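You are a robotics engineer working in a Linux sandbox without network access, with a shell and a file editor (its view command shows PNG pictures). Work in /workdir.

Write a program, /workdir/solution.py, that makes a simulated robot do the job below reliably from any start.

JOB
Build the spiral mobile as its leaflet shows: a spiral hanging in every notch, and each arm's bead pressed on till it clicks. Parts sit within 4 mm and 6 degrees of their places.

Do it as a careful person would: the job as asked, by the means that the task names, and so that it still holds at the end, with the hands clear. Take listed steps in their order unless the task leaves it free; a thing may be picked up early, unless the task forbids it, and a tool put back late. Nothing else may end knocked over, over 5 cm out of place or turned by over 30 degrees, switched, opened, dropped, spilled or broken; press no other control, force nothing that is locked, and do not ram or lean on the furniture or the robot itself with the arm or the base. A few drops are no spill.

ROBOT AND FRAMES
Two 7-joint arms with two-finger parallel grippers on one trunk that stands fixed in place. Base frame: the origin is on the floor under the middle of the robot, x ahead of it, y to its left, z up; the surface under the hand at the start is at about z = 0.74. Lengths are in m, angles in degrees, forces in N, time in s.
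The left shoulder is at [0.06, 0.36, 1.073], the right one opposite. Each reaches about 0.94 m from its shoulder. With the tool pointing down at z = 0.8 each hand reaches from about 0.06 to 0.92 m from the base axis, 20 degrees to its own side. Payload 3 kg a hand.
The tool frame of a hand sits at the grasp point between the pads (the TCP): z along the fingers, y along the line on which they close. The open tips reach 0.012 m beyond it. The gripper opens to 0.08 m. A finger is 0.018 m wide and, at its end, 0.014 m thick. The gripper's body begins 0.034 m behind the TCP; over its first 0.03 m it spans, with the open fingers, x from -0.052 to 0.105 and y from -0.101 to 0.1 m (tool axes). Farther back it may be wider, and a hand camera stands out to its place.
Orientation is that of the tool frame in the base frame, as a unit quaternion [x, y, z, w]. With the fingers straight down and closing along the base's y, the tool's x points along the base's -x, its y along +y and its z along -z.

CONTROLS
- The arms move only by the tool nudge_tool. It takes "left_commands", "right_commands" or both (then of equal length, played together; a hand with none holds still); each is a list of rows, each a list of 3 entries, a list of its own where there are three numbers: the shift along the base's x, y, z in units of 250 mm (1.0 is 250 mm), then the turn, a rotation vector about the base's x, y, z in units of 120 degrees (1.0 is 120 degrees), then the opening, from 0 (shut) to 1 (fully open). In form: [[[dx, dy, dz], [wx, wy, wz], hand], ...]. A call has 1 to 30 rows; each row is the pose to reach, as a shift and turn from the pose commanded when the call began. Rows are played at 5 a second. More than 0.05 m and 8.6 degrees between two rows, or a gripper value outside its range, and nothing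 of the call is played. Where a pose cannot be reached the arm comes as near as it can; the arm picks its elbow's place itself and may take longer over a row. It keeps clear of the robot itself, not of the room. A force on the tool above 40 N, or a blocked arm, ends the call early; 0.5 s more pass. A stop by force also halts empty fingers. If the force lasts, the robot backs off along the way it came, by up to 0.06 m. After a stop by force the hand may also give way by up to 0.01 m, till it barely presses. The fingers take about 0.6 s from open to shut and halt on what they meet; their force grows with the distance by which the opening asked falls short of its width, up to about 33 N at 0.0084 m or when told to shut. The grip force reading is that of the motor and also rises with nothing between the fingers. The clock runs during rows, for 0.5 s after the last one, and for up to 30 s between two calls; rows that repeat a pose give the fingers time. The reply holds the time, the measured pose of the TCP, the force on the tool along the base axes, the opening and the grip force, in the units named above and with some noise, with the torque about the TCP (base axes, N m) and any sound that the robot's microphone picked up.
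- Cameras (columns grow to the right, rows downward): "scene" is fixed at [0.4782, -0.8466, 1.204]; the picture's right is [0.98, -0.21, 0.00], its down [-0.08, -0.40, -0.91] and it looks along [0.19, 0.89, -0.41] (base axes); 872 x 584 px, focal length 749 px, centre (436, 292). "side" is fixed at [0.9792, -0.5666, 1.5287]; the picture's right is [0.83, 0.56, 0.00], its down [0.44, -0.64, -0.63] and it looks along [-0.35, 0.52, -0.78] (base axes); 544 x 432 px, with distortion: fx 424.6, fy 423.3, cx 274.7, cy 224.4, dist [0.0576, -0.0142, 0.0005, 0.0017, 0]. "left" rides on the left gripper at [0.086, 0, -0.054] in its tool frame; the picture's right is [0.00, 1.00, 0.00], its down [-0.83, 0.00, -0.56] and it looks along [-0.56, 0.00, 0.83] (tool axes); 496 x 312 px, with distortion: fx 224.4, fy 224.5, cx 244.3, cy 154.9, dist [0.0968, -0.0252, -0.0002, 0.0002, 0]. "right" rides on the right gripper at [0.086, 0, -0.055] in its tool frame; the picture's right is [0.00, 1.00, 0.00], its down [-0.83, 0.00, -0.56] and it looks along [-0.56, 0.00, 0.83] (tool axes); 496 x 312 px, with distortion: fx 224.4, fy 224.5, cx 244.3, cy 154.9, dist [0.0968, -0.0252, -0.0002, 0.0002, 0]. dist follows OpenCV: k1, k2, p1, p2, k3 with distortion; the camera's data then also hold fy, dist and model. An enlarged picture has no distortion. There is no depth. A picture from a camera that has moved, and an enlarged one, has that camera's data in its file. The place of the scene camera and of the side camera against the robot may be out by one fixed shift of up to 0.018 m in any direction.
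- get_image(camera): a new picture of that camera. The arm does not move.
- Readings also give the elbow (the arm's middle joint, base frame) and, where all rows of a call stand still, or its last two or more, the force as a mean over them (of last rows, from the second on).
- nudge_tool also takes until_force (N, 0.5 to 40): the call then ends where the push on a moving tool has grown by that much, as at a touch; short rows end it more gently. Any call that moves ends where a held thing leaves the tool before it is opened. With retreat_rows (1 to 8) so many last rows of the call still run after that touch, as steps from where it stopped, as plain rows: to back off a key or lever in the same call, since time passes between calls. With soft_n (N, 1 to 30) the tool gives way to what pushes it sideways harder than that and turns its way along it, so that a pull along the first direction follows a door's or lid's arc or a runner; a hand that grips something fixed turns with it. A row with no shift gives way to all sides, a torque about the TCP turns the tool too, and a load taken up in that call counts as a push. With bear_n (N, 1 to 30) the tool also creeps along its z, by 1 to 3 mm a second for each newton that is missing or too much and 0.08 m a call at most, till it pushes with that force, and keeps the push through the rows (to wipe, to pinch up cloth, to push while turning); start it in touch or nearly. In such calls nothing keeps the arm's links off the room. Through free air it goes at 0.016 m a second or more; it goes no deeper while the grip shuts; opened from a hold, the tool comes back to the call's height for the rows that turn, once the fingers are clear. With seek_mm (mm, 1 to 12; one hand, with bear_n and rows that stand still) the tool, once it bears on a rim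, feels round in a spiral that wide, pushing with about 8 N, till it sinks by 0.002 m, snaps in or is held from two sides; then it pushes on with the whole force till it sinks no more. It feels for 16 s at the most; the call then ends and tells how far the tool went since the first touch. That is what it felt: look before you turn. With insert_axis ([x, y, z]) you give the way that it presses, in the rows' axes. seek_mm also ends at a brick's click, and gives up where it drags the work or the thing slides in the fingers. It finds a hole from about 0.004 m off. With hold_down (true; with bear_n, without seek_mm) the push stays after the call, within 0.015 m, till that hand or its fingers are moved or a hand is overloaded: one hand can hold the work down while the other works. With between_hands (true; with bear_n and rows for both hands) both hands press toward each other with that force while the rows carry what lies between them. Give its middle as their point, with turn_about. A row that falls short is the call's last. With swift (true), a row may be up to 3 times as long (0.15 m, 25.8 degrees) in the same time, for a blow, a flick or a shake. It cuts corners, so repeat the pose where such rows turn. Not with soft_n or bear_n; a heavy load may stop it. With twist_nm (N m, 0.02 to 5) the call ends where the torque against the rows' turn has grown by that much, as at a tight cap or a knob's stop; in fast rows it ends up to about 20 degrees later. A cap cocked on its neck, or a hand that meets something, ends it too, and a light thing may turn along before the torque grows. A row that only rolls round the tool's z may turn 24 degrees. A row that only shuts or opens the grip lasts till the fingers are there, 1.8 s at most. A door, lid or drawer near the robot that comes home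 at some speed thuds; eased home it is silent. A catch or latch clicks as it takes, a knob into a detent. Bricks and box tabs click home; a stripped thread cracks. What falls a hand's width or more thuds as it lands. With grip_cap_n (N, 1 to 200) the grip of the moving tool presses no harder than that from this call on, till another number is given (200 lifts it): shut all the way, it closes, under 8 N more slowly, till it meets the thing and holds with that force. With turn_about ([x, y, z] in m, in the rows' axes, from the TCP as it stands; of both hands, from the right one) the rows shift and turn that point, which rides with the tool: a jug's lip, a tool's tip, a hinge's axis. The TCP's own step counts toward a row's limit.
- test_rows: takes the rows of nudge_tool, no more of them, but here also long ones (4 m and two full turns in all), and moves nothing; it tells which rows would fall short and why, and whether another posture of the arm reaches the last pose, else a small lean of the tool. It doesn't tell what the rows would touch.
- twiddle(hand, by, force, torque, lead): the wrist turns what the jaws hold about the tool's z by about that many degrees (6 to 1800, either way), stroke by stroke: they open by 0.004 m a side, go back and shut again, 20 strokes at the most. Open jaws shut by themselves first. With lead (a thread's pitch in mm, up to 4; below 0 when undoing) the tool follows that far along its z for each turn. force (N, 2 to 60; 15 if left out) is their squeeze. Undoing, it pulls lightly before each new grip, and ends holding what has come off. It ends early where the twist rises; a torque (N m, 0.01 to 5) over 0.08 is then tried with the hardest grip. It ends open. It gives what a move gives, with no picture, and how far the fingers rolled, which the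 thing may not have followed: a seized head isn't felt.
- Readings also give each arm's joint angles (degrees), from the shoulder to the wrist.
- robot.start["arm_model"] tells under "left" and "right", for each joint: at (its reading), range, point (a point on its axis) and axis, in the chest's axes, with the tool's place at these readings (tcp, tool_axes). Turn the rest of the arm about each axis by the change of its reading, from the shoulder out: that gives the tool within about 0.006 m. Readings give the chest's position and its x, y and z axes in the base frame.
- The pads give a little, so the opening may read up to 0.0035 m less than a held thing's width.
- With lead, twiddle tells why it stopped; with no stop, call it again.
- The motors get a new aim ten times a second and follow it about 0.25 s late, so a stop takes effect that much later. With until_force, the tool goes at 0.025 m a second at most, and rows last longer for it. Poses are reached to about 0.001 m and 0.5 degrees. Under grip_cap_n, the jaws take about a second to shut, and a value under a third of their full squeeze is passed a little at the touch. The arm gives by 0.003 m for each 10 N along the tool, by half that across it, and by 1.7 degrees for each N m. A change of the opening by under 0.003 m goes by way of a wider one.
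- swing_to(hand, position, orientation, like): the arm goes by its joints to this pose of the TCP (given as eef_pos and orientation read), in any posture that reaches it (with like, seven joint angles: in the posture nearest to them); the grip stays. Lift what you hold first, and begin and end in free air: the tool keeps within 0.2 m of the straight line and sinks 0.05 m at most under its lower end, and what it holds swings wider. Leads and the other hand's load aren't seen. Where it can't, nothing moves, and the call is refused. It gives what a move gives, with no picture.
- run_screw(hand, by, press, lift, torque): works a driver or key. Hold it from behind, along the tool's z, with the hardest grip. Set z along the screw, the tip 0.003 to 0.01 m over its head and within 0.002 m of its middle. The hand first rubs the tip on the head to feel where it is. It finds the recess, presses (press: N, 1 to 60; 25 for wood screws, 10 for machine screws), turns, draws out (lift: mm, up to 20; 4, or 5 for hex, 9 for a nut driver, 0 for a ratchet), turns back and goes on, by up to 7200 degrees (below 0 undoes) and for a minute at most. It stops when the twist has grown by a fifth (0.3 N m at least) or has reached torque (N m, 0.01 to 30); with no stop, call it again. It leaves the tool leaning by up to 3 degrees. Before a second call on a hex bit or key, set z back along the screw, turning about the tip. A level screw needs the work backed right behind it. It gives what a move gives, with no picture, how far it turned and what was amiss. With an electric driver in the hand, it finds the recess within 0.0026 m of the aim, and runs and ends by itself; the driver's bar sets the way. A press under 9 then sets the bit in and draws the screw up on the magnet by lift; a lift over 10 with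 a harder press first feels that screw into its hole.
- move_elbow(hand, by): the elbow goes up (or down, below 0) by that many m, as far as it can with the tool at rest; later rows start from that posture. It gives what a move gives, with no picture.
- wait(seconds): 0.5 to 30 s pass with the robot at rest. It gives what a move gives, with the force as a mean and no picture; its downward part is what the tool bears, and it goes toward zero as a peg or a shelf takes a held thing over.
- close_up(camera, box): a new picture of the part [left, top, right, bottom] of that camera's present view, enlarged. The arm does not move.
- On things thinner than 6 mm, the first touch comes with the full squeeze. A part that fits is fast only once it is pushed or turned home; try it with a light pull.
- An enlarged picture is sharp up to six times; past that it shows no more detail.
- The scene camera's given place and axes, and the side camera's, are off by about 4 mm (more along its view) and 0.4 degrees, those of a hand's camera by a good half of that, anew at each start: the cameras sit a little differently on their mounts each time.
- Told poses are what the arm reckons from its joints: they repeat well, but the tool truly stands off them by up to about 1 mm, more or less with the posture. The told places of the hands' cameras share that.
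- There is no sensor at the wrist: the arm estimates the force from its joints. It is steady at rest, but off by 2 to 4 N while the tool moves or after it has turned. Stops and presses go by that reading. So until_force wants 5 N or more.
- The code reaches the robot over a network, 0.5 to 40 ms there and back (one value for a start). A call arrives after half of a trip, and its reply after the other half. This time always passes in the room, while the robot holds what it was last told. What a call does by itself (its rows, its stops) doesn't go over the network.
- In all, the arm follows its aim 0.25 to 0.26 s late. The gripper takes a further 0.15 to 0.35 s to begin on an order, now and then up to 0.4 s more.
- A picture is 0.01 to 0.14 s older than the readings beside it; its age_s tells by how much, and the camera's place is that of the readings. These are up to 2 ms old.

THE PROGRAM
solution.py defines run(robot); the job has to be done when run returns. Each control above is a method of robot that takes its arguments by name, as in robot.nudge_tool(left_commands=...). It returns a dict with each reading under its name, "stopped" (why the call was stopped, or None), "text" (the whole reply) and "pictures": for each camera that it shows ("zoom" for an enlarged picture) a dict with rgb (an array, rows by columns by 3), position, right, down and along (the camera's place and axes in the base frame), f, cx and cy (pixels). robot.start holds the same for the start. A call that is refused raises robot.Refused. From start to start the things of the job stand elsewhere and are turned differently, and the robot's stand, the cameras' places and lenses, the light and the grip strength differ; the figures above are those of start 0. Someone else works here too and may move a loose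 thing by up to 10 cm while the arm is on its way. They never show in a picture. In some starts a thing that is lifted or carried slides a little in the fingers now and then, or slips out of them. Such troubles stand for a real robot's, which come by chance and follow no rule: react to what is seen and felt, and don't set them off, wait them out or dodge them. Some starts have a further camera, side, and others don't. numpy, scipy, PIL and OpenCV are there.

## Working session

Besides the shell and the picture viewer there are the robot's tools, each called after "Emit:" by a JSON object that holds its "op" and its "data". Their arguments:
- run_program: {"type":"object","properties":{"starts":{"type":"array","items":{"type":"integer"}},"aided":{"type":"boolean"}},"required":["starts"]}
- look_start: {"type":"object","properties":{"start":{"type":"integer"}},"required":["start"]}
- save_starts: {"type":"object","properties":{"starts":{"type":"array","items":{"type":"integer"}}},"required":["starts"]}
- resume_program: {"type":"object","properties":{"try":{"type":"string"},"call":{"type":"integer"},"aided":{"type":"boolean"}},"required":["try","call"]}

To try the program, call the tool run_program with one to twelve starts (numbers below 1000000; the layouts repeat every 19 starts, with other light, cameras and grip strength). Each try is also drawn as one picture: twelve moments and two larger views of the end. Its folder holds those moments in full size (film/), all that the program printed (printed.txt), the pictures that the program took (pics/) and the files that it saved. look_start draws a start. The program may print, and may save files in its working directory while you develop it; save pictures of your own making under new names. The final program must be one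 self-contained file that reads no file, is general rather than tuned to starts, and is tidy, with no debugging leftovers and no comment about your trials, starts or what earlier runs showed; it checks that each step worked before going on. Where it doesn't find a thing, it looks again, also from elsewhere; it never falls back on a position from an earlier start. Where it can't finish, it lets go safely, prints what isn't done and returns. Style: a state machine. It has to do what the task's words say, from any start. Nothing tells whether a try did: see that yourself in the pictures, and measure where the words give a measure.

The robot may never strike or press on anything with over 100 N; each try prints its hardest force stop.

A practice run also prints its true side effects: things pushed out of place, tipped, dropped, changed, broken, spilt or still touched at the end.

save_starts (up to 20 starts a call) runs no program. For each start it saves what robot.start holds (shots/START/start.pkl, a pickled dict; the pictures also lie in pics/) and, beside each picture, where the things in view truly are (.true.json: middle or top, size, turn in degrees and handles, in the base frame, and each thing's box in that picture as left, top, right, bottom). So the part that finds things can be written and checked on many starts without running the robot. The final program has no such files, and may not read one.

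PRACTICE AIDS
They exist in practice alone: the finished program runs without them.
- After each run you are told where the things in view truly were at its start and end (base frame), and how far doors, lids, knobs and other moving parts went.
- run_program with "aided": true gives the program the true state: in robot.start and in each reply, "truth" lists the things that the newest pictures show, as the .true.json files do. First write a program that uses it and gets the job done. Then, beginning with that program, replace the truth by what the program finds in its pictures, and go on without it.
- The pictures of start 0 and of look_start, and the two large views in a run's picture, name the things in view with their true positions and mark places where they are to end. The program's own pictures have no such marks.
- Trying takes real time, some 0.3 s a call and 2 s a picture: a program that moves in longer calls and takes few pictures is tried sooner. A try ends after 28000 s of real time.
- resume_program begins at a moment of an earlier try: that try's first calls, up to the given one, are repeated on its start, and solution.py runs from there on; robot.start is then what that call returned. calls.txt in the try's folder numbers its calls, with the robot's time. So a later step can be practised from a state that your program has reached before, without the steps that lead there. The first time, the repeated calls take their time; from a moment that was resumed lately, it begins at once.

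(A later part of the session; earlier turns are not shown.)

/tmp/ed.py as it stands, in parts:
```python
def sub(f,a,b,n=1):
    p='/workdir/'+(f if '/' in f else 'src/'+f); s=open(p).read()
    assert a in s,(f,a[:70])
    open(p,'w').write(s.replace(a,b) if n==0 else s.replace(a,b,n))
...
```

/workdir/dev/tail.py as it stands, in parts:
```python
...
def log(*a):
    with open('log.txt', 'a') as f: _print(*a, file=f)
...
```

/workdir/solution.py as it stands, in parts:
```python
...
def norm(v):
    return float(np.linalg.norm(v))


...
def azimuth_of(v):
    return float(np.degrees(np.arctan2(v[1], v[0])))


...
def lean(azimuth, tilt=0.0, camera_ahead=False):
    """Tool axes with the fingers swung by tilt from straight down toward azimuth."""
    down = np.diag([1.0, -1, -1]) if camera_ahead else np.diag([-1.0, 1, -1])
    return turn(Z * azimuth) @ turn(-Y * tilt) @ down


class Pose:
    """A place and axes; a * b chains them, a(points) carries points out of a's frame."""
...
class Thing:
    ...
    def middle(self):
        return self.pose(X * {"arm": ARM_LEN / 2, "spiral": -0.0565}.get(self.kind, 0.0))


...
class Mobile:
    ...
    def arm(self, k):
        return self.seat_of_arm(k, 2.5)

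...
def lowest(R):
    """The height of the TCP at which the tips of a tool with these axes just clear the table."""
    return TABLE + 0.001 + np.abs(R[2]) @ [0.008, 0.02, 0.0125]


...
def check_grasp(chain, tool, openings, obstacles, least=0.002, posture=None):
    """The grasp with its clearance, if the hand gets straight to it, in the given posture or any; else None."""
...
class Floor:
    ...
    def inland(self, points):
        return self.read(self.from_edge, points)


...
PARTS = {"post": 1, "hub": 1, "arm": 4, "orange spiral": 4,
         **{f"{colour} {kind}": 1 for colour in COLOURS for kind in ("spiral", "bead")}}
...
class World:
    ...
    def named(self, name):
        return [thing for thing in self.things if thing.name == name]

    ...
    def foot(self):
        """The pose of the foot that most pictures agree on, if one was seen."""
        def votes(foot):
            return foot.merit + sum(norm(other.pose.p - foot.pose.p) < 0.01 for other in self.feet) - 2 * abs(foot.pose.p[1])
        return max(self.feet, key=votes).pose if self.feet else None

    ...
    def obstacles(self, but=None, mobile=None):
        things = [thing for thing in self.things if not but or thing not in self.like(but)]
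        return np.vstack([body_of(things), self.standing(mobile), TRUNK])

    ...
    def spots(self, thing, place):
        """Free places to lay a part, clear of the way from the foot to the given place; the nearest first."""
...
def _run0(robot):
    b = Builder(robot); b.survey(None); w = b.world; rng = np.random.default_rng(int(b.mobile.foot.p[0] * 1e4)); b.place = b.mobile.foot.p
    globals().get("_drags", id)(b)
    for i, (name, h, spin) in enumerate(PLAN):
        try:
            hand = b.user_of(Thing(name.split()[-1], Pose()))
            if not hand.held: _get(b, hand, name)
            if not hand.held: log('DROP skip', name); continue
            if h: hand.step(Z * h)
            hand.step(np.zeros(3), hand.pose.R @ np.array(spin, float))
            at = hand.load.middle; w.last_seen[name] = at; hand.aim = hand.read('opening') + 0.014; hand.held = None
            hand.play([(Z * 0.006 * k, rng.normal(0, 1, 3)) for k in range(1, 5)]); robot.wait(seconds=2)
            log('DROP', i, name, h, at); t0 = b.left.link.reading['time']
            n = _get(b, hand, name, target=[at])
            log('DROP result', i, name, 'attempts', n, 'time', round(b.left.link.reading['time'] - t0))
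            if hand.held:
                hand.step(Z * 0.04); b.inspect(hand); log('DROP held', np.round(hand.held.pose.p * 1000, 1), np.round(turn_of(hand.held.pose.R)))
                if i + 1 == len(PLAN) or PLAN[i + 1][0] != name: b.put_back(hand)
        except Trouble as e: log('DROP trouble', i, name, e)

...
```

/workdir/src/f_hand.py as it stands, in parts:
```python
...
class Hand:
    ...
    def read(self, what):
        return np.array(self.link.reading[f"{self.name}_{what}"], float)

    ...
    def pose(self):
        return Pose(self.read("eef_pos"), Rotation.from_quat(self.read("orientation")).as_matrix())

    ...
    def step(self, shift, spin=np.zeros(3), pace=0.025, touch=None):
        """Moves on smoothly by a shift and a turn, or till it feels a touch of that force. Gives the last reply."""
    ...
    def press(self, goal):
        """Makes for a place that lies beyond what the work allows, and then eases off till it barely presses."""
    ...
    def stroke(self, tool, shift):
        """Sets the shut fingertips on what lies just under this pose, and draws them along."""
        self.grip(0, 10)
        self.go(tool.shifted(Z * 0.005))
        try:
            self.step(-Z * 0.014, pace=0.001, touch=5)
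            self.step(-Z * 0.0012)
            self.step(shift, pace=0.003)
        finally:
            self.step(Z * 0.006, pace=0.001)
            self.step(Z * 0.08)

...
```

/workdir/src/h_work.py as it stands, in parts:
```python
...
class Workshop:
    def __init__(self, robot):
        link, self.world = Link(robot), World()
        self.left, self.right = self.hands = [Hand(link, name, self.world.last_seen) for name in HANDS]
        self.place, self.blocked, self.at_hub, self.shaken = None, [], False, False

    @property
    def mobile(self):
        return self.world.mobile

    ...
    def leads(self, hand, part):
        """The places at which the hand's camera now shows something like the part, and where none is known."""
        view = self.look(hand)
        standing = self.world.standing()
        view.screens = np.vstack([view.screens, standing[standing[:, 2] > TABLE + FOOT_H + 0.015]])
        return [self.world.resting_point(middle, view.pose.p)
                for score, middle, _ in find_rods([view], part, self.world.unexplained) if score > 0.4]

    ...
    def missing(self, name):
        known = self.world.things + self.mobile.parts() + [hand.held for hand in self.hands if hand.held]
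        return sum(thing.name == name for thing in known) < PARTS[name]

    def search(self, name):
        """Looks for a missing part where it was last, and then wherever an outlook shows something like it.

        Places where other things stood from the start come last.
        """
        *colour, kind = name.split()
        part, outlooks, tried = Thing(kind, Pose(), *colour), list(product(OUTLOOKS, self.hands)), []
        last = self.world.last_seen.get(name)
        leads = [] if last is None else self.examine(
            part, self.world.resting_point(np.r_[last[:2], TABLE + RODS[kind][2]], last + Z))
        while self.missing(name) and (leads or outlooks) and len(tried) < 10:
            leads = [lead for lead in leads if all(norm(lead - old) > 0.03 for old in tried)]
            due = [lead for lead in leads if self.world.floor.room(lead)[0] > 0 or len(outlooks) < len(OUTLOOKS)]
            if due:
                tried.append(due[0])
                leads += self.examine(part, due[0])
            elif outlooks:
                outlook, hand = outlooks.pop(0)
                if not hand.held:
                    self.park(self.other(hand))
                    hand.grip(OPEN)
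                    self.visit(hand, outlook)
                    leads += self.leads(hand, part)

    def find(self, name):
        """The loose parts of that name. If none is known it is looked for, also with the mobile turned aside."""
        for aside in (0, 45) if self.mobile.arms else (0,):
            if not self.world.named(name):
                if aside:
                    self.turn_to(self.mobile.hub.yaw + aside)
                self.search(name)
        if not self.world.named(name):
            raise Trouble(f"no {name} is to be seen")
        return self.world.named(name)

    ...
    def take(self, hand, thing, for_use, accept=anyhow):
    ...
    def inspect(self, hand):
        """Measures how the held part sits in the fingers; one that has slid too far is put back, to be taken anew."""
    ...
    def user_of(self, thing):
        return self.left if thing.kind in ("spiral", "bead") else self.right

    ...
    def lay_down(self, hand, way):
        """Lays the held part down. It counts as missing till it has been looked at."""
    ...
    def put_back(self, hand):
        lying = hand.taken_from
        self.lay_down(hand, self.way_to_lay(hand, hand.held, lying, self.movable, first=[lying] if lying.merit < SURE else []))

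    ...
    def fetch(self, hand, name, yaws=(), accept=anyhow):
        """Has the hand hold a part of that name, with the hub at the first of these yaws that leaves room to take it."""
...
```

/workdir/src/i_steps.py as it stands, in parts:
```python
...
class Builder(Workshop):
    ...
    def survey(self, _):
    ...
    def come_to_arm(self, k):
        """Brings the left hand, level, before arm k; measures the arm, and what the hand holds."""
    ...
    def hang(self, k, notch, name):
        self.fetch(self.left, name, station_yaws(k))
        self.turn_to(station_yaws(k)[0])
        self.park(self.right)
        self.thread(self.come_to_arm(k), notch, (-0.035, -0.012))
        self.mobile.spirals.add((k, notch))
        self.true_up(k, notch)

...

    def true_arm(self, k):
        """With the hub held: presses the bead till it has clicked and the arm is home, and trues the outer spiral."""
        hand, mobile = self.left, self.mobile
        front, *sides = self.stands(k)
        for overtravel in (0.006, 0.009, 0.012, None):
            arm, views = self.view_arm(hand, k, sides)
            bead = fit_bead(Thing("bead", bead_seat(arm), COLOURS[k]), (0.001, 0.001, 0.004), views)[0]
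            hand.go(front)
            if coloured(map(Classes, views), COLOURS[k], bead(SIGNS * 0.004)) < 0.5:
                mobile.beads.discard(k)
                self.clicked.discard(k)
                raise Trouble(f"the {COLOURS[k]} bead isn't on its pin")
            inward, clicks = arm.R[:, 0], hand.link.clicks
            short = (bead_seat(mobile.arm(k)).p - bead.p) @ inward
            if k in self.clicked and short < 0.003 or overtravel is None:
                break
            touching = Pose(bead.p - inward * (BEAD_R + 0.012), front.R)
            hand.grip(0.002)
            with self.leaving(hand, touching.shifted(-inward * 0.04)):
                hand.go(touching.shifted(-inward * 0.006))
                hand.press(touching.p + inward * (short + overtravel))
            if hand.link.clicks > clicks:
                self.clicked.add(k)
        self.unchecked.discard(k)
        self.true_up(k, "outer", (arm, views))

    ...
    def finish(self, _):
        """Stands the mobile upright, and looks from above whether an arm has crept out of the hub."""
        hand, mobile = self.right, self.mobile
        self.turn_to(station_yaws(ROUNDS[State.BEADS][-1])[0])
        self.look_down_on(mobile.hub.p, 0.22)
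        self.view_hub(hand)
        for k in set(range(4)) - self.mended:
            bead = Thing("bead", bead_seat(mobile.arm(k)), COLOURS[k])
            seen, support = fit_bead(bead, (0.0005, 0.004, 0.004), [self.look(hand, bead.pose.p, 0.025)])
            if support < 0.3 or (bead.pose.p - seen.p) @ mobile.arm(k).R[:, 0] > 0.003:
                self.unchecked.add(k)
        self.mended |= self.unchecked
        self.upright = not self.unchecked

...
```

Emit:
{"op": "run_program", "data": {"starts": [24,29], "aided": true}}

```text
start 24: the program ran to its end; ended at 2124 s after 1388 calls; force stops 0; side effects: none; picture: runs/034_start24/film.png
truly, at the start (base frame, m): mobile foot middle [0.687, 0.073, 0.755], turned 177.0 degrees; mobile post middle [0.587, -0.067, 0.749], turned -97.0 degrees; mobile hub middle [0.863, -0.275, 0.762], turned -102.0 degrees; mobile arm middle [0.574, -0.17, 0.76], turned -58.0 degrees; mobile spiral middle [0.534, 0.213, 0.754], turned -83.0 degrees; mobile spiral middle [0.692, 0.348, 0.754], turned -90.0 degrees; mobile arm middle [0.592, -0.2, 0.76], turned -58.0 degrees; mobile spiral middle [0.701, 0.297, 0.754], turned -91.0 degrees; mobile spiral middle [0.508, 0.289, 0.754], turned -85.0 degrees; mobile arm middle [0.611, -0.231, 0.76], turned -58.0 degrees; mobile spiral middle [0.503, 0.358, 0.754], turned -91.0 degrees; mobile spiral middle [0.699, 0.22, 0.754], turned -90.0 degrees; mobile arm middle [0.63, -0.262, 0.76], turned -58.0 degrees; mobile spiral middle [0.745, 0.43, 0.754], turned -74.0 degrees; mobile spiral middle [0.509, 0.433, 0.754], turned -90.0 degrees; end bead middle [0.559, 0.061, 0.749], turned -104.0 degrees
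truly, at the end (base frame, m): mobile foot middle [0.648, -0.017, 0.755], turned 178.0 degrees; mobile post middle [0.648, -0.017, 0.835], turned 180.0 degrees; mobile hub middle [0.648, -0.017, 0.926], turned -89.0 degrees; mobile arm middle [0.65, -0.086, 0.931], turned 2.0 degrees; mobile spiral middle [0.65, -0.076, 0.866], turned 4.0 degrees; mobile spiral middle [0.652, -0.116, 0.864], turned 4.0 degrees; mobile arm middle [0.579, -0.019, 0.931], turned -90.0 degrees; mobile spiral middle [0.646, 0.041, 0.866], turned -178.0 degrees; mobile spiral middle [0.754, -0.014, 0.861], turned 92.0 degrees; mobile arm middle [0.645, 0.051, 0.931], turned -178.0 degrees; mobile spiral middle [0.59, -0.019, 0.866], turned -89.0 degrees; mobile spiral middle [0.644, 0.081, 0.864], turned -177.0 degrees; mobile arm middle [0.723, -0.015, 0.929], turned 91.0 degrees; mobile spiral middle [0.712, -0.016, 0.865], turned -89.0 degrees; mobile spiral middle [0.551, -0.019, 0.864], turned -89.0 degrees; end bead middle [0.653, -0.146, 0.928], turned -179.0 degrees
Trouble with the inner spirals: the orange spiral slipped out of the left hand.
Trouble with the inner spirals: the orange spiral slipped out of the left hand.
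Trouble with the inner spirals: the orange spiral didn't sit right in the fingers.
Trouble with the inner spirals: the orange spiral slipped out of the left hand.
Trouble with the beads: the yellow bead slipped out of the left hand.
Trouble with the beads: the yellow bead missed its pin.
Trouble with the beads: the blue bead missed its pin.
The mobile is built.

start 29: the program ran to its end; ended at 5381 s after 3056 calls; force stops 0; side effects: mobile bead green on the floor; picture: runs/034_start29/film.png
truly, at the start (base frame, m): mobile foot middle [0.794, -0.049, 0.755], turned 84.0 degrees; mobile post middle [0.779, -0.169, 0.749], turned -78.0 degrees; mobile hub middle [0.658, -0.322, 0.762], turned 20.0 degrees; mobile arm middle [0.809, -0.25, 0.76], turned -105.0 degrees; mobile spiral middle [0.612, 0.126, 0.754], turned -97.0 degrees; mobile spiral middle [0.814, 0.247, 0.754], turned -85.0 degrees; mobile arm middle [0.8, -0.285, 0.76], turned -105.0 degrees; mobile spiral middle [0.799, 0.186, 0.754], turned -90.0 degrees; mobile spiral middle [0.605, 0.201, 0.754], turned -91.0 degrees; mobile arm middle [0.791, -0.32, 0.76], turned -105.0 degrees; mobile spiral middle [0.644, 0.263, 0.754], turned -88.0 degrees; mobile spiral middle [0.807, 0.132, 0.754], turned -88.0 degrees; mobile arm middle [0.782, -0.355, 0.76], turned -105.0 degrees; mobile spiral middle [0.824, 0.336, 0.754], turned -102.0 degrees; mobile spiral middle [0.646, 0.359, 0.754], turned -70.0 degrees; end bead middle [0.68, -0.249, 0.749], turned 130.0 degrees
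truly, at the end (base frame, m): mobile foot middle [0.794, -0.049, 0.755], turned 84.0 degrees; mobile post middle [0.729, -0.169, 0.749], turned -78.0 degrees; mobile hub middle [0.58, -0.362, 0.762], turned -33.0 degrees; mobile arm middle [0.809, -0.25, 0.76], turned -105.0 degrees; mobile spiral middle [0.612, 0.126, 0.754], turned -97.0 degrees; mobile spiral middle [0.62, 0.06, 0.754], turned -108.0 degrees; mobile arm middle [0.8, -0.285, 0.76], turned -105.0 degrees; mobile spiral middle [0.799, 0.186, 0.754], turned -90.0 degrees; mobile spiral middle [0.643, 0.201, 0.754], turned -90.0 degrees; mobile arm middle [0.791, -0.32, 0.76], turned -105.0 degrees; mobile spiral middle [0.644, 0.263, 0.754], turned -88.0 degrees; mobile spiral middle [0.807, 0.132, 0.754], turned -88.0 degrees; mobile arm middle [0.796, -0.404, 0.744], turned -105.0 degrees; mobile spiral middle [0.824, 0.336, 0.754], turned -102.0 degrees; mobile spiral middle [0.646, 0.359, 0.754], turned -70.0 degrees; end bead middle [0.127, -0.302, 0.009], turned 129.0 degrees
```

```bash
cd /workdir; grep "end real" runs/034*/log.txt; grep -n "FAULT\|ring off\|!!\|STATE press\|STATE check\|== check\|== finish\|fit .*finish\|fit .* true_arm<\|fit .*press_on" runs/034_start24/log.txt | grep -v "view_arm<\|find_ring\|ring off" | cut -c1-190 | sed 's/| true.*//'
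```

```text
runs/034_start24/log.txt:end real 2389 calls 1388 cpu 116
runs/034_start29/log.txt:end real 3813 calls 3052 cpu 742
451:!! SLIP the orange spiral slipped out of the left hand glide<cross_to<travel<travel [0.4915 0.1569 0.9197]
453:!! Trouble with the inner spirals: the orange spiral slipped out of the left hand.
504:!! SLIP the orange spiral slipped out of the left hand step<go<leaving<take [0.7126 0.2965 0.8032]
507:!! Trouble with the inner spirals: the orange spiral slipped out of the left hand.
565:!! Trouble with the inner spirals: the orange spiral didn't sit right in the fingers.
644:!! SLIP the orange spiral slipped out of the left hand glide<cross_to<travel<travel [0.4659 0.1294 0.8595]
647:!! Trouble with the inner spirals: the orange spiral slipped out of the left hand.
966:!! SLIP the yellow bead slipped out of the left hand glide<cross_to<travel<travel [0.5045 0.1397 0.9511]
968:!! Trouble with the beads: the yellow bead slipped out of the left hand.
1024:FAULT ('bead', 0)
1031:   fit 125 press_on<_press_on<press_bead<_run0 sup=0.62 p=[ 0.513  -0.0186  0.928 ] yaw=-175.8 d=[-0.  -0.1 -1.6] r=[0. 0. 0.] 
1032:FAULT press result False 0
1051:!! Trouble with the beads: the yellow bead missed its pin.
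1113:FAULT press result True 1
1120:   fit 134 true_arm<_true_arm<press_bead<_run0 sup=0.93 p=[ 0.5203 -0.0221  0.9301] yaw=-179.4 d=[-0.1 -0.1  0.7] r=[0. 0. 0.] 
1127:   STATE press_bead az1 r68 57/+2 97/+2 | az92 r70 58/+1 99/+0 | az-178 r69 58/+1 99/+2 | az-89 r71 60/+1 99/+1
1188:FAULT ('bead', 1)
1192:   fit 141 press_on<_press_on<press_bead<_run0 sup=0.82 p=[ 0.5251 -0.0188  0.9367] yaw=174.5 d=[-0.1 -0.1 -1.4] r=[0. 0. 0.] 
1193:FAULT press result False 1
1213:!! Trouble with the beads: the blue bead missed its pin.
1285:FAULT press result True 2
1292:   fit 150 true_arm<_true_arm<press_bead<_run0 sup=0.76 p=[ 0.5197 -0.0199  0.9296] yaw=179.6 d=[-0.4 -0.2  0.1] r=[0. 0. 0.] 
1296:FAULT ('pull', 1)
1310:   STATE press_bead az0 r71 60/+0 99/+1 | az90 r69 58/+1 99/+2 | az-179 r75 63/+0 105/+0 | az-89 r68 58/+1 98/+2
1368:FAULT ('bead', 2)
1373:   fit 158 press_on<_press_on<press_bead<_run0 sup=0.76 p=[ 0.5217 -0.0236  0.9287] yaw=-165.0 d=[-0.1 -0.   0.2] r=[0. 0. 0.] 
1379:   fit 159 press_on<_press_on<press_bead<_run0 sup=0.79 p=[ 0.5219 -0.0232  0.9288] yaw=-165.0 d=[-0.   0.  -3.1] r=[0. 0. 0.] 
1385:FAULT press result True 3
1392:   fit 161 true_arm<_true_arm<press_bead<_run0 sup=0.90 p=[ 0.5209 -0.0225  0.9297] yaw=-179.2 d=[-0.1 -0.   0.3] r=[0. 0. 0.] 
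1399:   STATE press_bead az2 r69 58/+1 98/+2 | az91 r71 60/+0 99/+1 | az-178 r69 58/+2 98/+2 | az-88 r75 63/+1 106/+1
1462:FAULT press result True 4
1469:   fit 169 true_arm<_true_arm<press_bead<_run0 sup=0.88 p=[ 0.5207 -0.0203  0.9309] yaw=-179.7 d=[-0.2 -0.1  0.3] r=[0. 0. 0.] 
1476:   STATE press_bead az2 r75 64/+0 106/+1 | az93 r68 58/+0 98/+1 | az-178 r69 58/+1 97/+1 | az-88 r69 59/+2 99/+2
1477:== finish [None] real=2380
1484:   fit 170 fit_hub<view_hub<finish<_run0 sup=0.80 p=[ 0.6482 -0.0177  0.9262] yaw=-89.4 d=[0.  0.4 0.2] r=[-0.1  0.1  0.2] 
1485:   fit 171 finish<_run0 sup=1.00 p=[ 0.6532 -0.1455  0.9289] yaw=-88.1 d=[-0.  -3.7 -1. ] r=[0. 0. 0.] 
1486:   fit 172 finish<_run0 sup=0.98 p=[ 0.78   -0.0139  0.9287] yaw=-0.8 d=[-0.  -2.4  2.9] r=[0. 0. 0.] 
1487:   fit 173 finish<_run0 sup=1.00 p=[0.6435 0.1098 0.9292] yaw=89.2 d=[-0.  -3.4 -1.4] r=[0. 0. 0.] 
1488:   fit 174 finish<_run0 sup=0.81 p=[ 0.5209 -0.0202  0.9291] yaw=-177.9 d=[-0.  -1.2 -1.6] r=[0. 0. 0.] 
1492:!! The mobile is built.
```

```bash
cd /workdir && grep -n "^DROP\|EXAM\|!!" runs/034_start29/log.txt | cut -c1-170 | sed 's/EXAM [0-9]* green bead views=.: $/EXAM none/' | awk -F: '{k=$2 $3; if(k!=p) print; p=k}' | head -50
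```

```text
59:DROP drag arm [ 0.78  -0.4    0.744] [ 0.0483 -0.0128  0.    ] expect [ 0.8283 -0.4128  0.744 ] True
66:   EXAM 2 arm views=3: [ 0.796 -0.404  0.744] yaw=-14 askew=0 err=[0 0 0] tilt=90
76:DROP drag hub [ 0.6582 -0.3226  0.762 ] [-0.025  -0.0433  0.    ] expect [ 0.6332 -0.3659  0.762 ] True
85:   EXAM 3 hub views=3: [ 0.65  -0.339  0.762] yaw=20 askew=1 err=[1 0 0] tilt=0
95:DROP drag post [ 0.7796 -0.169   0.749 ] [-0.05  0.    0.  ] expect [ 0.7296 -0.169   0.749 ] True
102:   EXAM 4 post views=3: [ 0.731 -0.169  0.753] yaw=100 askew=0 err=[2 0 4] tilt=90
114:DROP drag blue spiral [0.6051 0.2012 0.754 ] [ 0.05   -0.0004  0.    ] expect [0.6551 0.2008 0.754 ] True
123:   EXAM 5 blue spiral views=3: [0.643 0.201 0.753] yaw=0 askew=1 roll=-1 err=[ 0  0 -1] tilt=90
136:DROP 0 green spiral 0.02 [0.8122 0.2474 0.8222]
144:   EXAM 7 green spiral views=3: [0.808 0.258 0.754] yaw=12 askew=0 roll=-45 err=[0 1 0] tilt=90
161:   EXAM 8 green spiral views=3: [0.81  0.243 0.755] yaw=12 askew=1 roll=-0 err=[0 0 1] tilt=90
171:DROP result 0 green spiral attempts 1 time 60
174:DROP held [45.7  0.4  1.4] [179.   1.   2.]
191:   EXAM 11 green spiral views=3: [0.619 0.06  0.755] yaw=-18 askew=1 roll=0 err=[-1  0  1] tilt=90
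225:DROP 1 green bead 0.0 [ 0.6051 -0.2     0.7994]
237:   EXAM 14 green bead views=3: [ 0.565 -0.245  0.748] yaw=-180 askew=0 err=[ 0  0 -1] tilt=0
250:DROP result 1 green bead attempts 0 time 46
253:DROP held [-0.1 -0.   6.4] [-180.   -0.   -1.]
257:DROP 2 green bead 0.03 [ 0.5624 -0.243   0.8675]
268:   EXAM none
421:!! trouble no green bead is to be seen
431:   EXAM none
584:!! trouble no green bead is to be seen
591:   EXAM none
750:!! trouble no green bead is to be seen
759:   EXAM none
913:!! trouble no green bead is to be seen
922:   EXAM none
1077:!! trouble no green bead is to be seen
1086:   EXAM none
1246:!! trouble no green bead is to be seen
1255:   EXAM none
1414:!! trouble no green bead is to be seen
1423:   EXAM none
1566:!! trouble no green bead is to be seen
1575:   EXAM none
1647:!! trouble no green bead is to be seen
1656:   EXAM none
1731:!! trouble no green bead is to be seen
1740:   EXAM none
1810:!! trouble no green bead is to be seen
1820:   EXAM none
1895:!! trouble no green bead is to be seen
1905:   EXAM none
1977:!! trouble no green bead is to be seen
1986:   EXAM none
2058:!! trouble no green bead is to be seen
2059:DROP result 2 green bead attempts None time 4460
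2069:   EXAM none
2158:DROP 3 hub 0.06 [ 0.6439 -0.3415  0.8752]
```

```bash
cd /workdir && tail -n +2158 runs/034_start29/log.txt | grep -n "^DROP\|EXAM.* hub\|!!\|== relay\|== drag" | cut -c1-150 | uniq -f1 | head -24; grep "stroke<" runs/034_start29/log.txt | head -24 | sed 's/ q=\[[^]]*\]//; s/nudge . [a-z<_]*//' | cut -c1-130
```

```text
1:DROP 3 hub 0.06 [ 0.6439 -0.3415  0.8752]
9:   EXAM 271 hub views=3: [ 0.587 -0.359  0.762] yaw=57 askew=1 err=[0 0 0] tilt=0
98:DROP result 3 hub attempts 0 time 233
101:DROP held [-0.3 -0.   8.6] [127. 126.   1.]
[43] t=61  p=[0.7803, -0.3997, 0.8718] F=[-1.0, 1.9, -3.2] o=0.0  
[44] t=62  p=[0.78, -0.3998, 0.767] F=[-1.5, 3.9, -3.0] o=0.0  
[45] t=65  p=[0.7799, -0.3997, 0.761] F=[1.0, -1.2, 0.2] o=0.0 stopped in row 9 (right hand): the force on the tool changed by as 
[46] t=66  p=[0.78, -0.3997, 0.7609] F=[0.9, -1.3, 3.6] o=0.0  
[47] t=70  p=[0.8275, -0.4122, 0.761] F=[-0.6, -1.4, 1.7] o=0.0  
[48] t=71  p=[0.8278, -0.4128, 0.7654] F=[0.1, -0.9, -0.7] o=0.0  
[49] t=72  p=[0.8277, -0.4127, 0.8456] F=[-0.4, -1.4, -0.3] o=0.0  
[61] t=97  p=[0.6586, -0.3224, 0.9087] F=[0.8, -1.4, -0.1] o=0.0  
[62] t=98  p=[0.6579, -0.3227, 0.8033] F=[0.4, -1.0, 0.5] o=0.0  
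[63] t=101  p=[0.658, -0.323, 0.7968] F=[-0.2, 0.2, 0.3] o=0.0 stopped in row 10 (right hand): the force on the tool changed by as
[64] t=102  p=[0.6581, -0.323, 0.7968] F=[-1.2, 0.0, 2.3] o=0.0  
[65] t=105  p=[0.6328, -0.3658, 0.7968] F=[0.2, 1.5, 2.1] o=0.0  
[66] t=107  p=[0.6335, -0.3656, 0.8013] F=[0.1, 0.2, -2.0] o=0.0  
[67] t=108  p=[0.6331, -0.3655, 0.8817] F=[-0.9, -0.7, -1.7] o=0.0  
[81] t=142  p=[0.7504, -0.1746, 0.8836] F=[-0.1, -1.3, 1.1] o=0.0  
[82] t=144  p=[0.7495, -0.175, 0.7793] F=[-0.2, 1.7, 0.9] o=0.0  
[83] t=146  p=[0.7506, -0.1745, 0.7711] F=[-0.7, 1.7, 0.6] o=0.0 stopped in row 11 (right hand): the force on the tool changed by 
[84] t=147  p=[0.7498, -0.1747, 0.771] F=[-0.4, 1.1, 2.8] o=0.0  
[85] t=151  p=[0.7009, -0.1752, 0.7712] F=[0.5, -1.6, 2.5] o=0.0  
[86] t=153  p=[0.6999, -0.1752, 0.7753] F=[-0.2, -1.4, -0.1] o=0.0  
[87] t=154  p=[0.7, -0.1749, 0.8555] F=[-0.5, -2.0, -0.1] o=0.0  
[101] t=184  p=[0.612, 0.2012, 0.892] F=[1.9, -2.5, 2.6] o=0.0  
[102] t=185  p=[0.6118, 0.201, 0.787] F=[1.7, -2.5, 3.5] o=0.0  
[103] t=188  p=[0.6117, 0.2011, 0.7798] F=[-0.3, -0.3, 1.4] o=0.0 stopped in row 10 (left hand): the force on the tool changed by 
```

```bash
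cd /workdir && python3 - <<'E'
exec(open('dev/ed.py').read())
sub('f_hand.py','self.step(-Z * 0.0012)','self.step(-Z * 0.0022)')
sub('i_steps.py','''    def true_arm(self, k):''','''    def true_arm(self, k, crept=False):''')
sub('i_steps.py','''            if k in self.clicked and short < 0.003 or overtravel is None:
                break
''','''            if k in self.clicked and short < 0.003 and not crept or overtravel is None:
                break
            crept = False
''')
sub('i_steps.py','''            self.come_to_arm(k)
            self.true_arm(k)''','''            self.come_to_arm(k)
            self.true_arm(k, True)''')
sub('i_steps.py','''@ mobile.arm(k).R[:, 0] > 0.003:''','''@ mobile.arm(k).R[:, 0] > 0.0008:''')
sub('i_steps.py','hand.press(touching.p + inward * (short + overtravel))','hand.press(touching.p + inward * (max(short, 0) + overtravel))')
sub('h_work.py','''        for aside in (0, 45) if self.mobile.arms else (0,):
            if not self.world.named(name):
''','''        for aside in (0, 45) if self.mobile.arms else (0,):
            if not self.world.named(name) and self.searches[name] < 3:
''')
sub('h_work.py','''                    leads += self.leads(hand, part)

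''','''                    leads += self.leads(hand, part)
        self.searches[name] = self.searches[name] + 1 if self.missing(name) and not self.world.named(name) else 0

''')
sub('h_work.py','''self.shaken = None, [], False, False
''','''self.shaken = None, [], False, False
        self.searches = Counter()
''')
E
cat > dev/exp_right.py <<'E'

def _tip(b, hand, name):
    """lay the part down tipped as far as the hand can"""
    t = b.find(name)[0]; keep = globals()['grasps']
    globals()['grasps'] = lambda th, fu: [(Pose([*th.pose.p[:2], max(th.pose.p[2] + 0.009 * (th.kind == 'hub'), lowest(R))], R), (0.04,) if th.kind == 'bead' else (0.078,)) for a in (0, 180, 90, -90) for R in [lean(a + (th.pose.yaw if th.kind == 'hub' else 0), 18, False)]]
    try: b.take(hand, t, False)
    finally: globals()['grasps'] = keep
    for spot in b.world.spots(hand.taken_from, b.site)[::3]:
        if b.world.floor.inland(spot.middle)[0] < 0.1: continue
        R = lean(azimuth_of(spot.middle - hand.chain.shoulder), 54, True); tool = Pose([*spot.middle[:2], lowest(R) + (0.004 if t.kind == 'bead' else 0.018)], R)
        g = check_grasp(hand.chain, tool, (0.078 if t.kind == 'hub' else 0.035,), b.world.obstacles(), 0.006)
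        if g: return b.lay_down(hand, (spot, g))
def _run0(robot):
    b = Builder(robot); b.survey(None); b.place = b.mobile.foot.p; b.searches = Counter({n: 2 for n in PARTS})
    for name, twice in (('green bead', 0), ('green bead', 1), ('hub', 0)):
        try:
            hand = min(b.hands, key=lambda h: norm(b.find(name)[0].middle - h.chain.shoulder)); _tip(b, hand, name)
            if twice: _tip(b, hand, name)
            t0 = b.left.link.reading['time']; user = b.user_of(Thing(name.split()[-1], Pose())); log('DROP', name, twice)
            for n in range(8):
                try:
                    with suppress(Detour): b.fetch(user, name); break
                except Trouble as e: log('!!', e)
            log('DROP result', name, n, bool(user.held), round(b.left.link.reading['time'] - t0))
            if user.held: b.inspect(user); b.put_back(user)
        except Trouble as e: log('DROP trouble', name, e)
E
cat src/*.py dev/tail.py dev/exp_right.py > solution.py && python3 -m py_compile solution.py
```

```text
(no output)
```

Emit:
{"op": "run_program", "data": {"starts": [24,29], "aided": true}}

```text
start 24: the program ran to its end; ended at 130 s after 92 calls; force stops 0; side effects: mobile bead green is still touched; picture: runs/035_start24/film.png
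truly, at the start (base frame, m): mobile foot middle [0.687, 0.073, 0.755], turned 177.0 degrees; mobile post middle [0.587, -0.067, 0.749], turned -97.0 degrees; mobile hub middle [0.863, -0.275, 0.762], turned -102.0 degrees; mobile arm middle [0.574, -0.17, 0.76], turned -58.0 degrees; mobile spiral middle [0.534, 0.213, 0.754], turned -83.0 degrees; mobile spiral middle [0.692, 0.348, 0.754], turned -90.0 degrees; mobile arm middle [0.592, -0.2, 0.76], turned -58.0 degrees; mobile spiral middle [0.701, 0.297, 0.754], turned -91.0 degrees; mobile spiral middle [0.508, 0.289, 0.754], turned -85.0 degrees; mobile arm middle [0.611, -0.231, 0.76], turned -58.0 degrees; mobile spiral middle [0.503, 0.358, 0.754], turned -91.0 degrees; mobile spiral middle [0.699, 0.22, 0.754], turned -90.0 degrees; mobile arm middle [0.63, -0.262, 0.76], turned -58.0 degrees; mobile spiral middle [0.745, 0.43, 0.754], turned -74.0 degrees; mobile spiral middle [0.509, 0.433, 0.754], turned -90.0 degrees; end bead middle [0.559, 0.061, 0.749], turned -104.0 degrees
truly, at the end (base frame, m): mobile foot middle [0.687, 0.073, 0.755], turned 177.0 degrees; mobile post middle [0.587, -0.067, 0.749], turned -97.0 degrees; mobile hub middle [0.863, -0.275, 0.762], turned -102.0 degrees; mobile arm middle [0.574, -0.17, 0.76], turned -58.0 degrees; mobile spiral middle [0.534, 0.213, 0.754], turned -83.0 degrees; mobile spiral middle [0.692, 0.348, 0.754], turned -90.0 degrees; mobile arm middle [0.592, -0.2, 0.76], turned -58.0 degrees; mobile spiral middle [0.701, 0.297, 0.754], turned -91.0 degrees; mobile spiral middle [0.508, 0.289, 0.754], turned -85.0 degrees; mobile arm middle [0.611, -0.231, 0.76], turned -58.0 degrees; mobile spiral middle [0.503, 0.358, 0.754], turned -91.0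 degrees; mobile spiral middle [0.699, 0.22, 0.754], turned -90.0 degrees; mobile arm middle [0.63, -0.262, 0.76], turned -58.0 degrees; mobile spiral middle [0.745, 0.43, 0.754], turned -74.0 degrees; mobile spiral middle [0.509, 0.433, 0.754], turned -90.0 degrees; end bead middle [0.457, 0.47, 1.094], turned -111.0 degrees

start 29: the program ran to its end; ended at 230 s after 163 calls; force stops 0; side effects: mobile bead green on the floor; picture: runs/035_start29/film.png
truly, at the start (base frame, m): mobile foot middle [0.794, -0.049, 0.755], turned 84.0 degrees; mobile post middle [0.779, -0.169, 0.749], turned -78.0 degrees; mobile hub middle [0.658, -0.322, 0.762], turned 20.0 degrees; mobile arm middle [0.809, -0.25, 0.76], turned -105.0 degrees; mobile spiral middle [0.612, 0.126, 0.754], turned -97.0 degrees; mobile spiral middle [0.814, 0.247, 0.754], turned -85.0 degrees; mobile arm middle [0.8, -0.285, 0.76], turned -105.0 degrees; mobile spiral middle [0.799, 0.186, 0.754], turned -90.0 degrees; mobile spiral middle [0.605, 0.201, 0.754], turned -91.0 degrees; mobile arm middle [0.791, -0.32, 0.76], turned -105.0 degrees; mobile spiral middle [0.644, 0.263, 0.754], turned -88.0 degrees; mobile spiral middle [0.807, 0.132, 0.754], turned -88.0 degrees; mobile arm middle [0.782, -0.355, 0.76], turned -105.0 degrees; mobile spiral middle [0.824, 0.336, 0.754], turned -102.0 degrees; mobile spiral middle [0.646, 0.359, 0.754], turned -70.0 degrees; end bead middle [0.68, -0.249, 0.749], turned 130.0 degrees
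truly, at the end (base frame, m): mobile foot middle [0.794, -0.049, 0.755], turned 84.0 degrees; mobile post middle [0.779, -0.169, 0.749], turned -78.0 degrees; mobile hub middle [0.657, -0.322, 0.762], turned 20.0 degrees; mobile arm middle [0.809, -0.25, 0.76], turned -105.0 degrees; mobile spiral middle [0.612, 0.126, 0.754], turned -97.0 degrees; mobile spiral middle [0.814, 0.247, 0.754], turned -85.0 degrees; mobile arm middle [0.8, -0.285, 0.76], turned -105.0 degrees; mobile spiral middle [0.799, 0.186, 0.754], turned -90.0 degrees; mobile spiral middle [0.605, 0.201, 0.754], turned -91.0 degrees; mobile arm middle [0.791, -0.32, 0.76], turned -105.0 degrees; mobile spiral middle [0.644, 0.263, 0.754], turned -88.0 degrees; mobile spiral middle [0.807, 0.132, 0.754], turned -88.0 degrees; mobile arm middle [0.782, -0.355, 0.76], turned -105.0 degrees; mobile spiral middle [0.824, 0.336, 0.754], turned -102.0 degrees; mobile spiral middle [0.646, 0.359, 0.754], turned -70.0 degrees; end bead middle [0.686, 0.036, 0.009], turned 117.0 degrees
```

```bash
cd /workdir; ls runs | tail -8; for d in runs/035_*; do echo == $d; grep -E "DROP|EXAM|!!" $d/log.txt | cut -c1-220 | head -40; tail -5 $d/printed.txt | cut -c1-250; done
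```

```text
032_start22
032_start29
033_start22
033_start29
034_start24
034_start29
035_start24
035_start29
== runs/035_start24
DROP green bead 0
DROP result green bead 0 True 0
   EXAM 3 green bead views=3: [0.559 0.063 0.748] yaw=-180 askew=0 err=[ 0  0 -1] tilt=0
   EXAM 5 green bead views=3: 
DROP trouble green bead no green bead is to be seen
DROP hub 0
DROP result hub 0 True 0
== runs/035_start29
DROP green bead 0
   EXAM 2 green bead views=3: 
!! no green bead is to be seen
   EXAM 3 green bead views=3: 
!! no green bead is to be seen
   EXAM 4 green bead views=3: 
!! no green bead is to be seen
   EXAM 5 green bead views=3: 
!! no green bead is to be seen
   EXAM 6 green bead views=3: 
!! no green bead is to be seen
   EXAM 7 green bead views=3: 
!! no green bead is to be seen
   EXAM 8 green bead views=3: 
!! no green bead is to be seen
   EXAM 9 green bead views=3: 
!! no green bead is to be seen
DROP result green bead 7 False 148
   EXAM 10 green bead views=3: 
DROP trouble green bead no green bead is to be seen
!! SLIP the hub slipped out of the right hand step<go<leaving<take [ 0.658  -0.3218  0.8209]
DROP trouble hub the hub slipped out of the right hand
```

```bash
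cd /workdir; cat dev/exp_right.py; wc -l src/*.py
```

```text
def _tip(b, hand, name):
    """lay the part down tipped as far as the hand can"""
    t = b.find(name)[0]; keep = globals()['grasps']
    globals()['grasps'] = lambda th, fu: [(Pose([*th.pose.p[:2], max(th.pose.p[2] + 0.009 * (th.kind == 'hub'), lowest(R))], R), (0.04,) if th.kind == 'bead' else (0.078,)) for a in (0, 180, 90, -90) for R in [lean(a + (th.pose.yaw if th.kind == 'hub' else 0), 18, False)]]
    try: b.take(hand, t, False)
    finally: globals()['grasps'] = keep
    for spot in b.world.spots(hand.taken_from, b.site)[::3]:
        if b.world.floor.inland(spot.middle)[0] < 0.1: continue
        R = lean(azimuth_of(spot.middle - hand.chain.shoulder), 54, True); tool = Pose([*spot.middle[:2], lowest(R) + (0.004 if t.kind == 'bead' else 0.018)], R)
        g = check_grasp(hand.chain, tool, (0.078 if t.kind == 'hub' else 0.035,), b.world.obstacles(), 0.006)
        if g: return b.lay_down(hand, (spot, g))
def _run0(robot):
    b = Builder(robot); b.survey(None); b.place = b.mobile.foot.p; b.searches = Counter({n: 2 for n in PARTS})
    for name, twice in (('green bead', 0), ('green bead', 1), ('hub', 0)):
        try:
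            hand = min(b.hands, key=lambda h: norm(b.find(name)[0].middle - h.chain.shoulder)); _tip(b, hand, name)
            if twice: _tip(b, hand, name)
            t0 = b.left.link.reading['time']; user = b.user_of(Thing(name.split()[-1], Pose())); log('DROP', name, twice)
            for n in range(8):
                try:
                    with suppress(Detour): b.fetch(user, name); break
                except Trouble as e: log('!!', e)
            log('DROP result', name, n, bool(user.held), round(b.left.link.reading['time'] - t0))
            if user.held: b.inspect(user); b.put_back(user)
        except Trouble as e: log('DROP trouble', name, e)
   113 src/a_head.py
   208 src/b_fit.py
   105 src/c_shapes.py
   234 src/d_find.py
   136 src/d_lost.py
   430 src/e_plan.py
   303 src/f_hand.py
   126 src/g_world.py
   545 src/h_work.py
   568 src/i_steps.py
  2768 total
```

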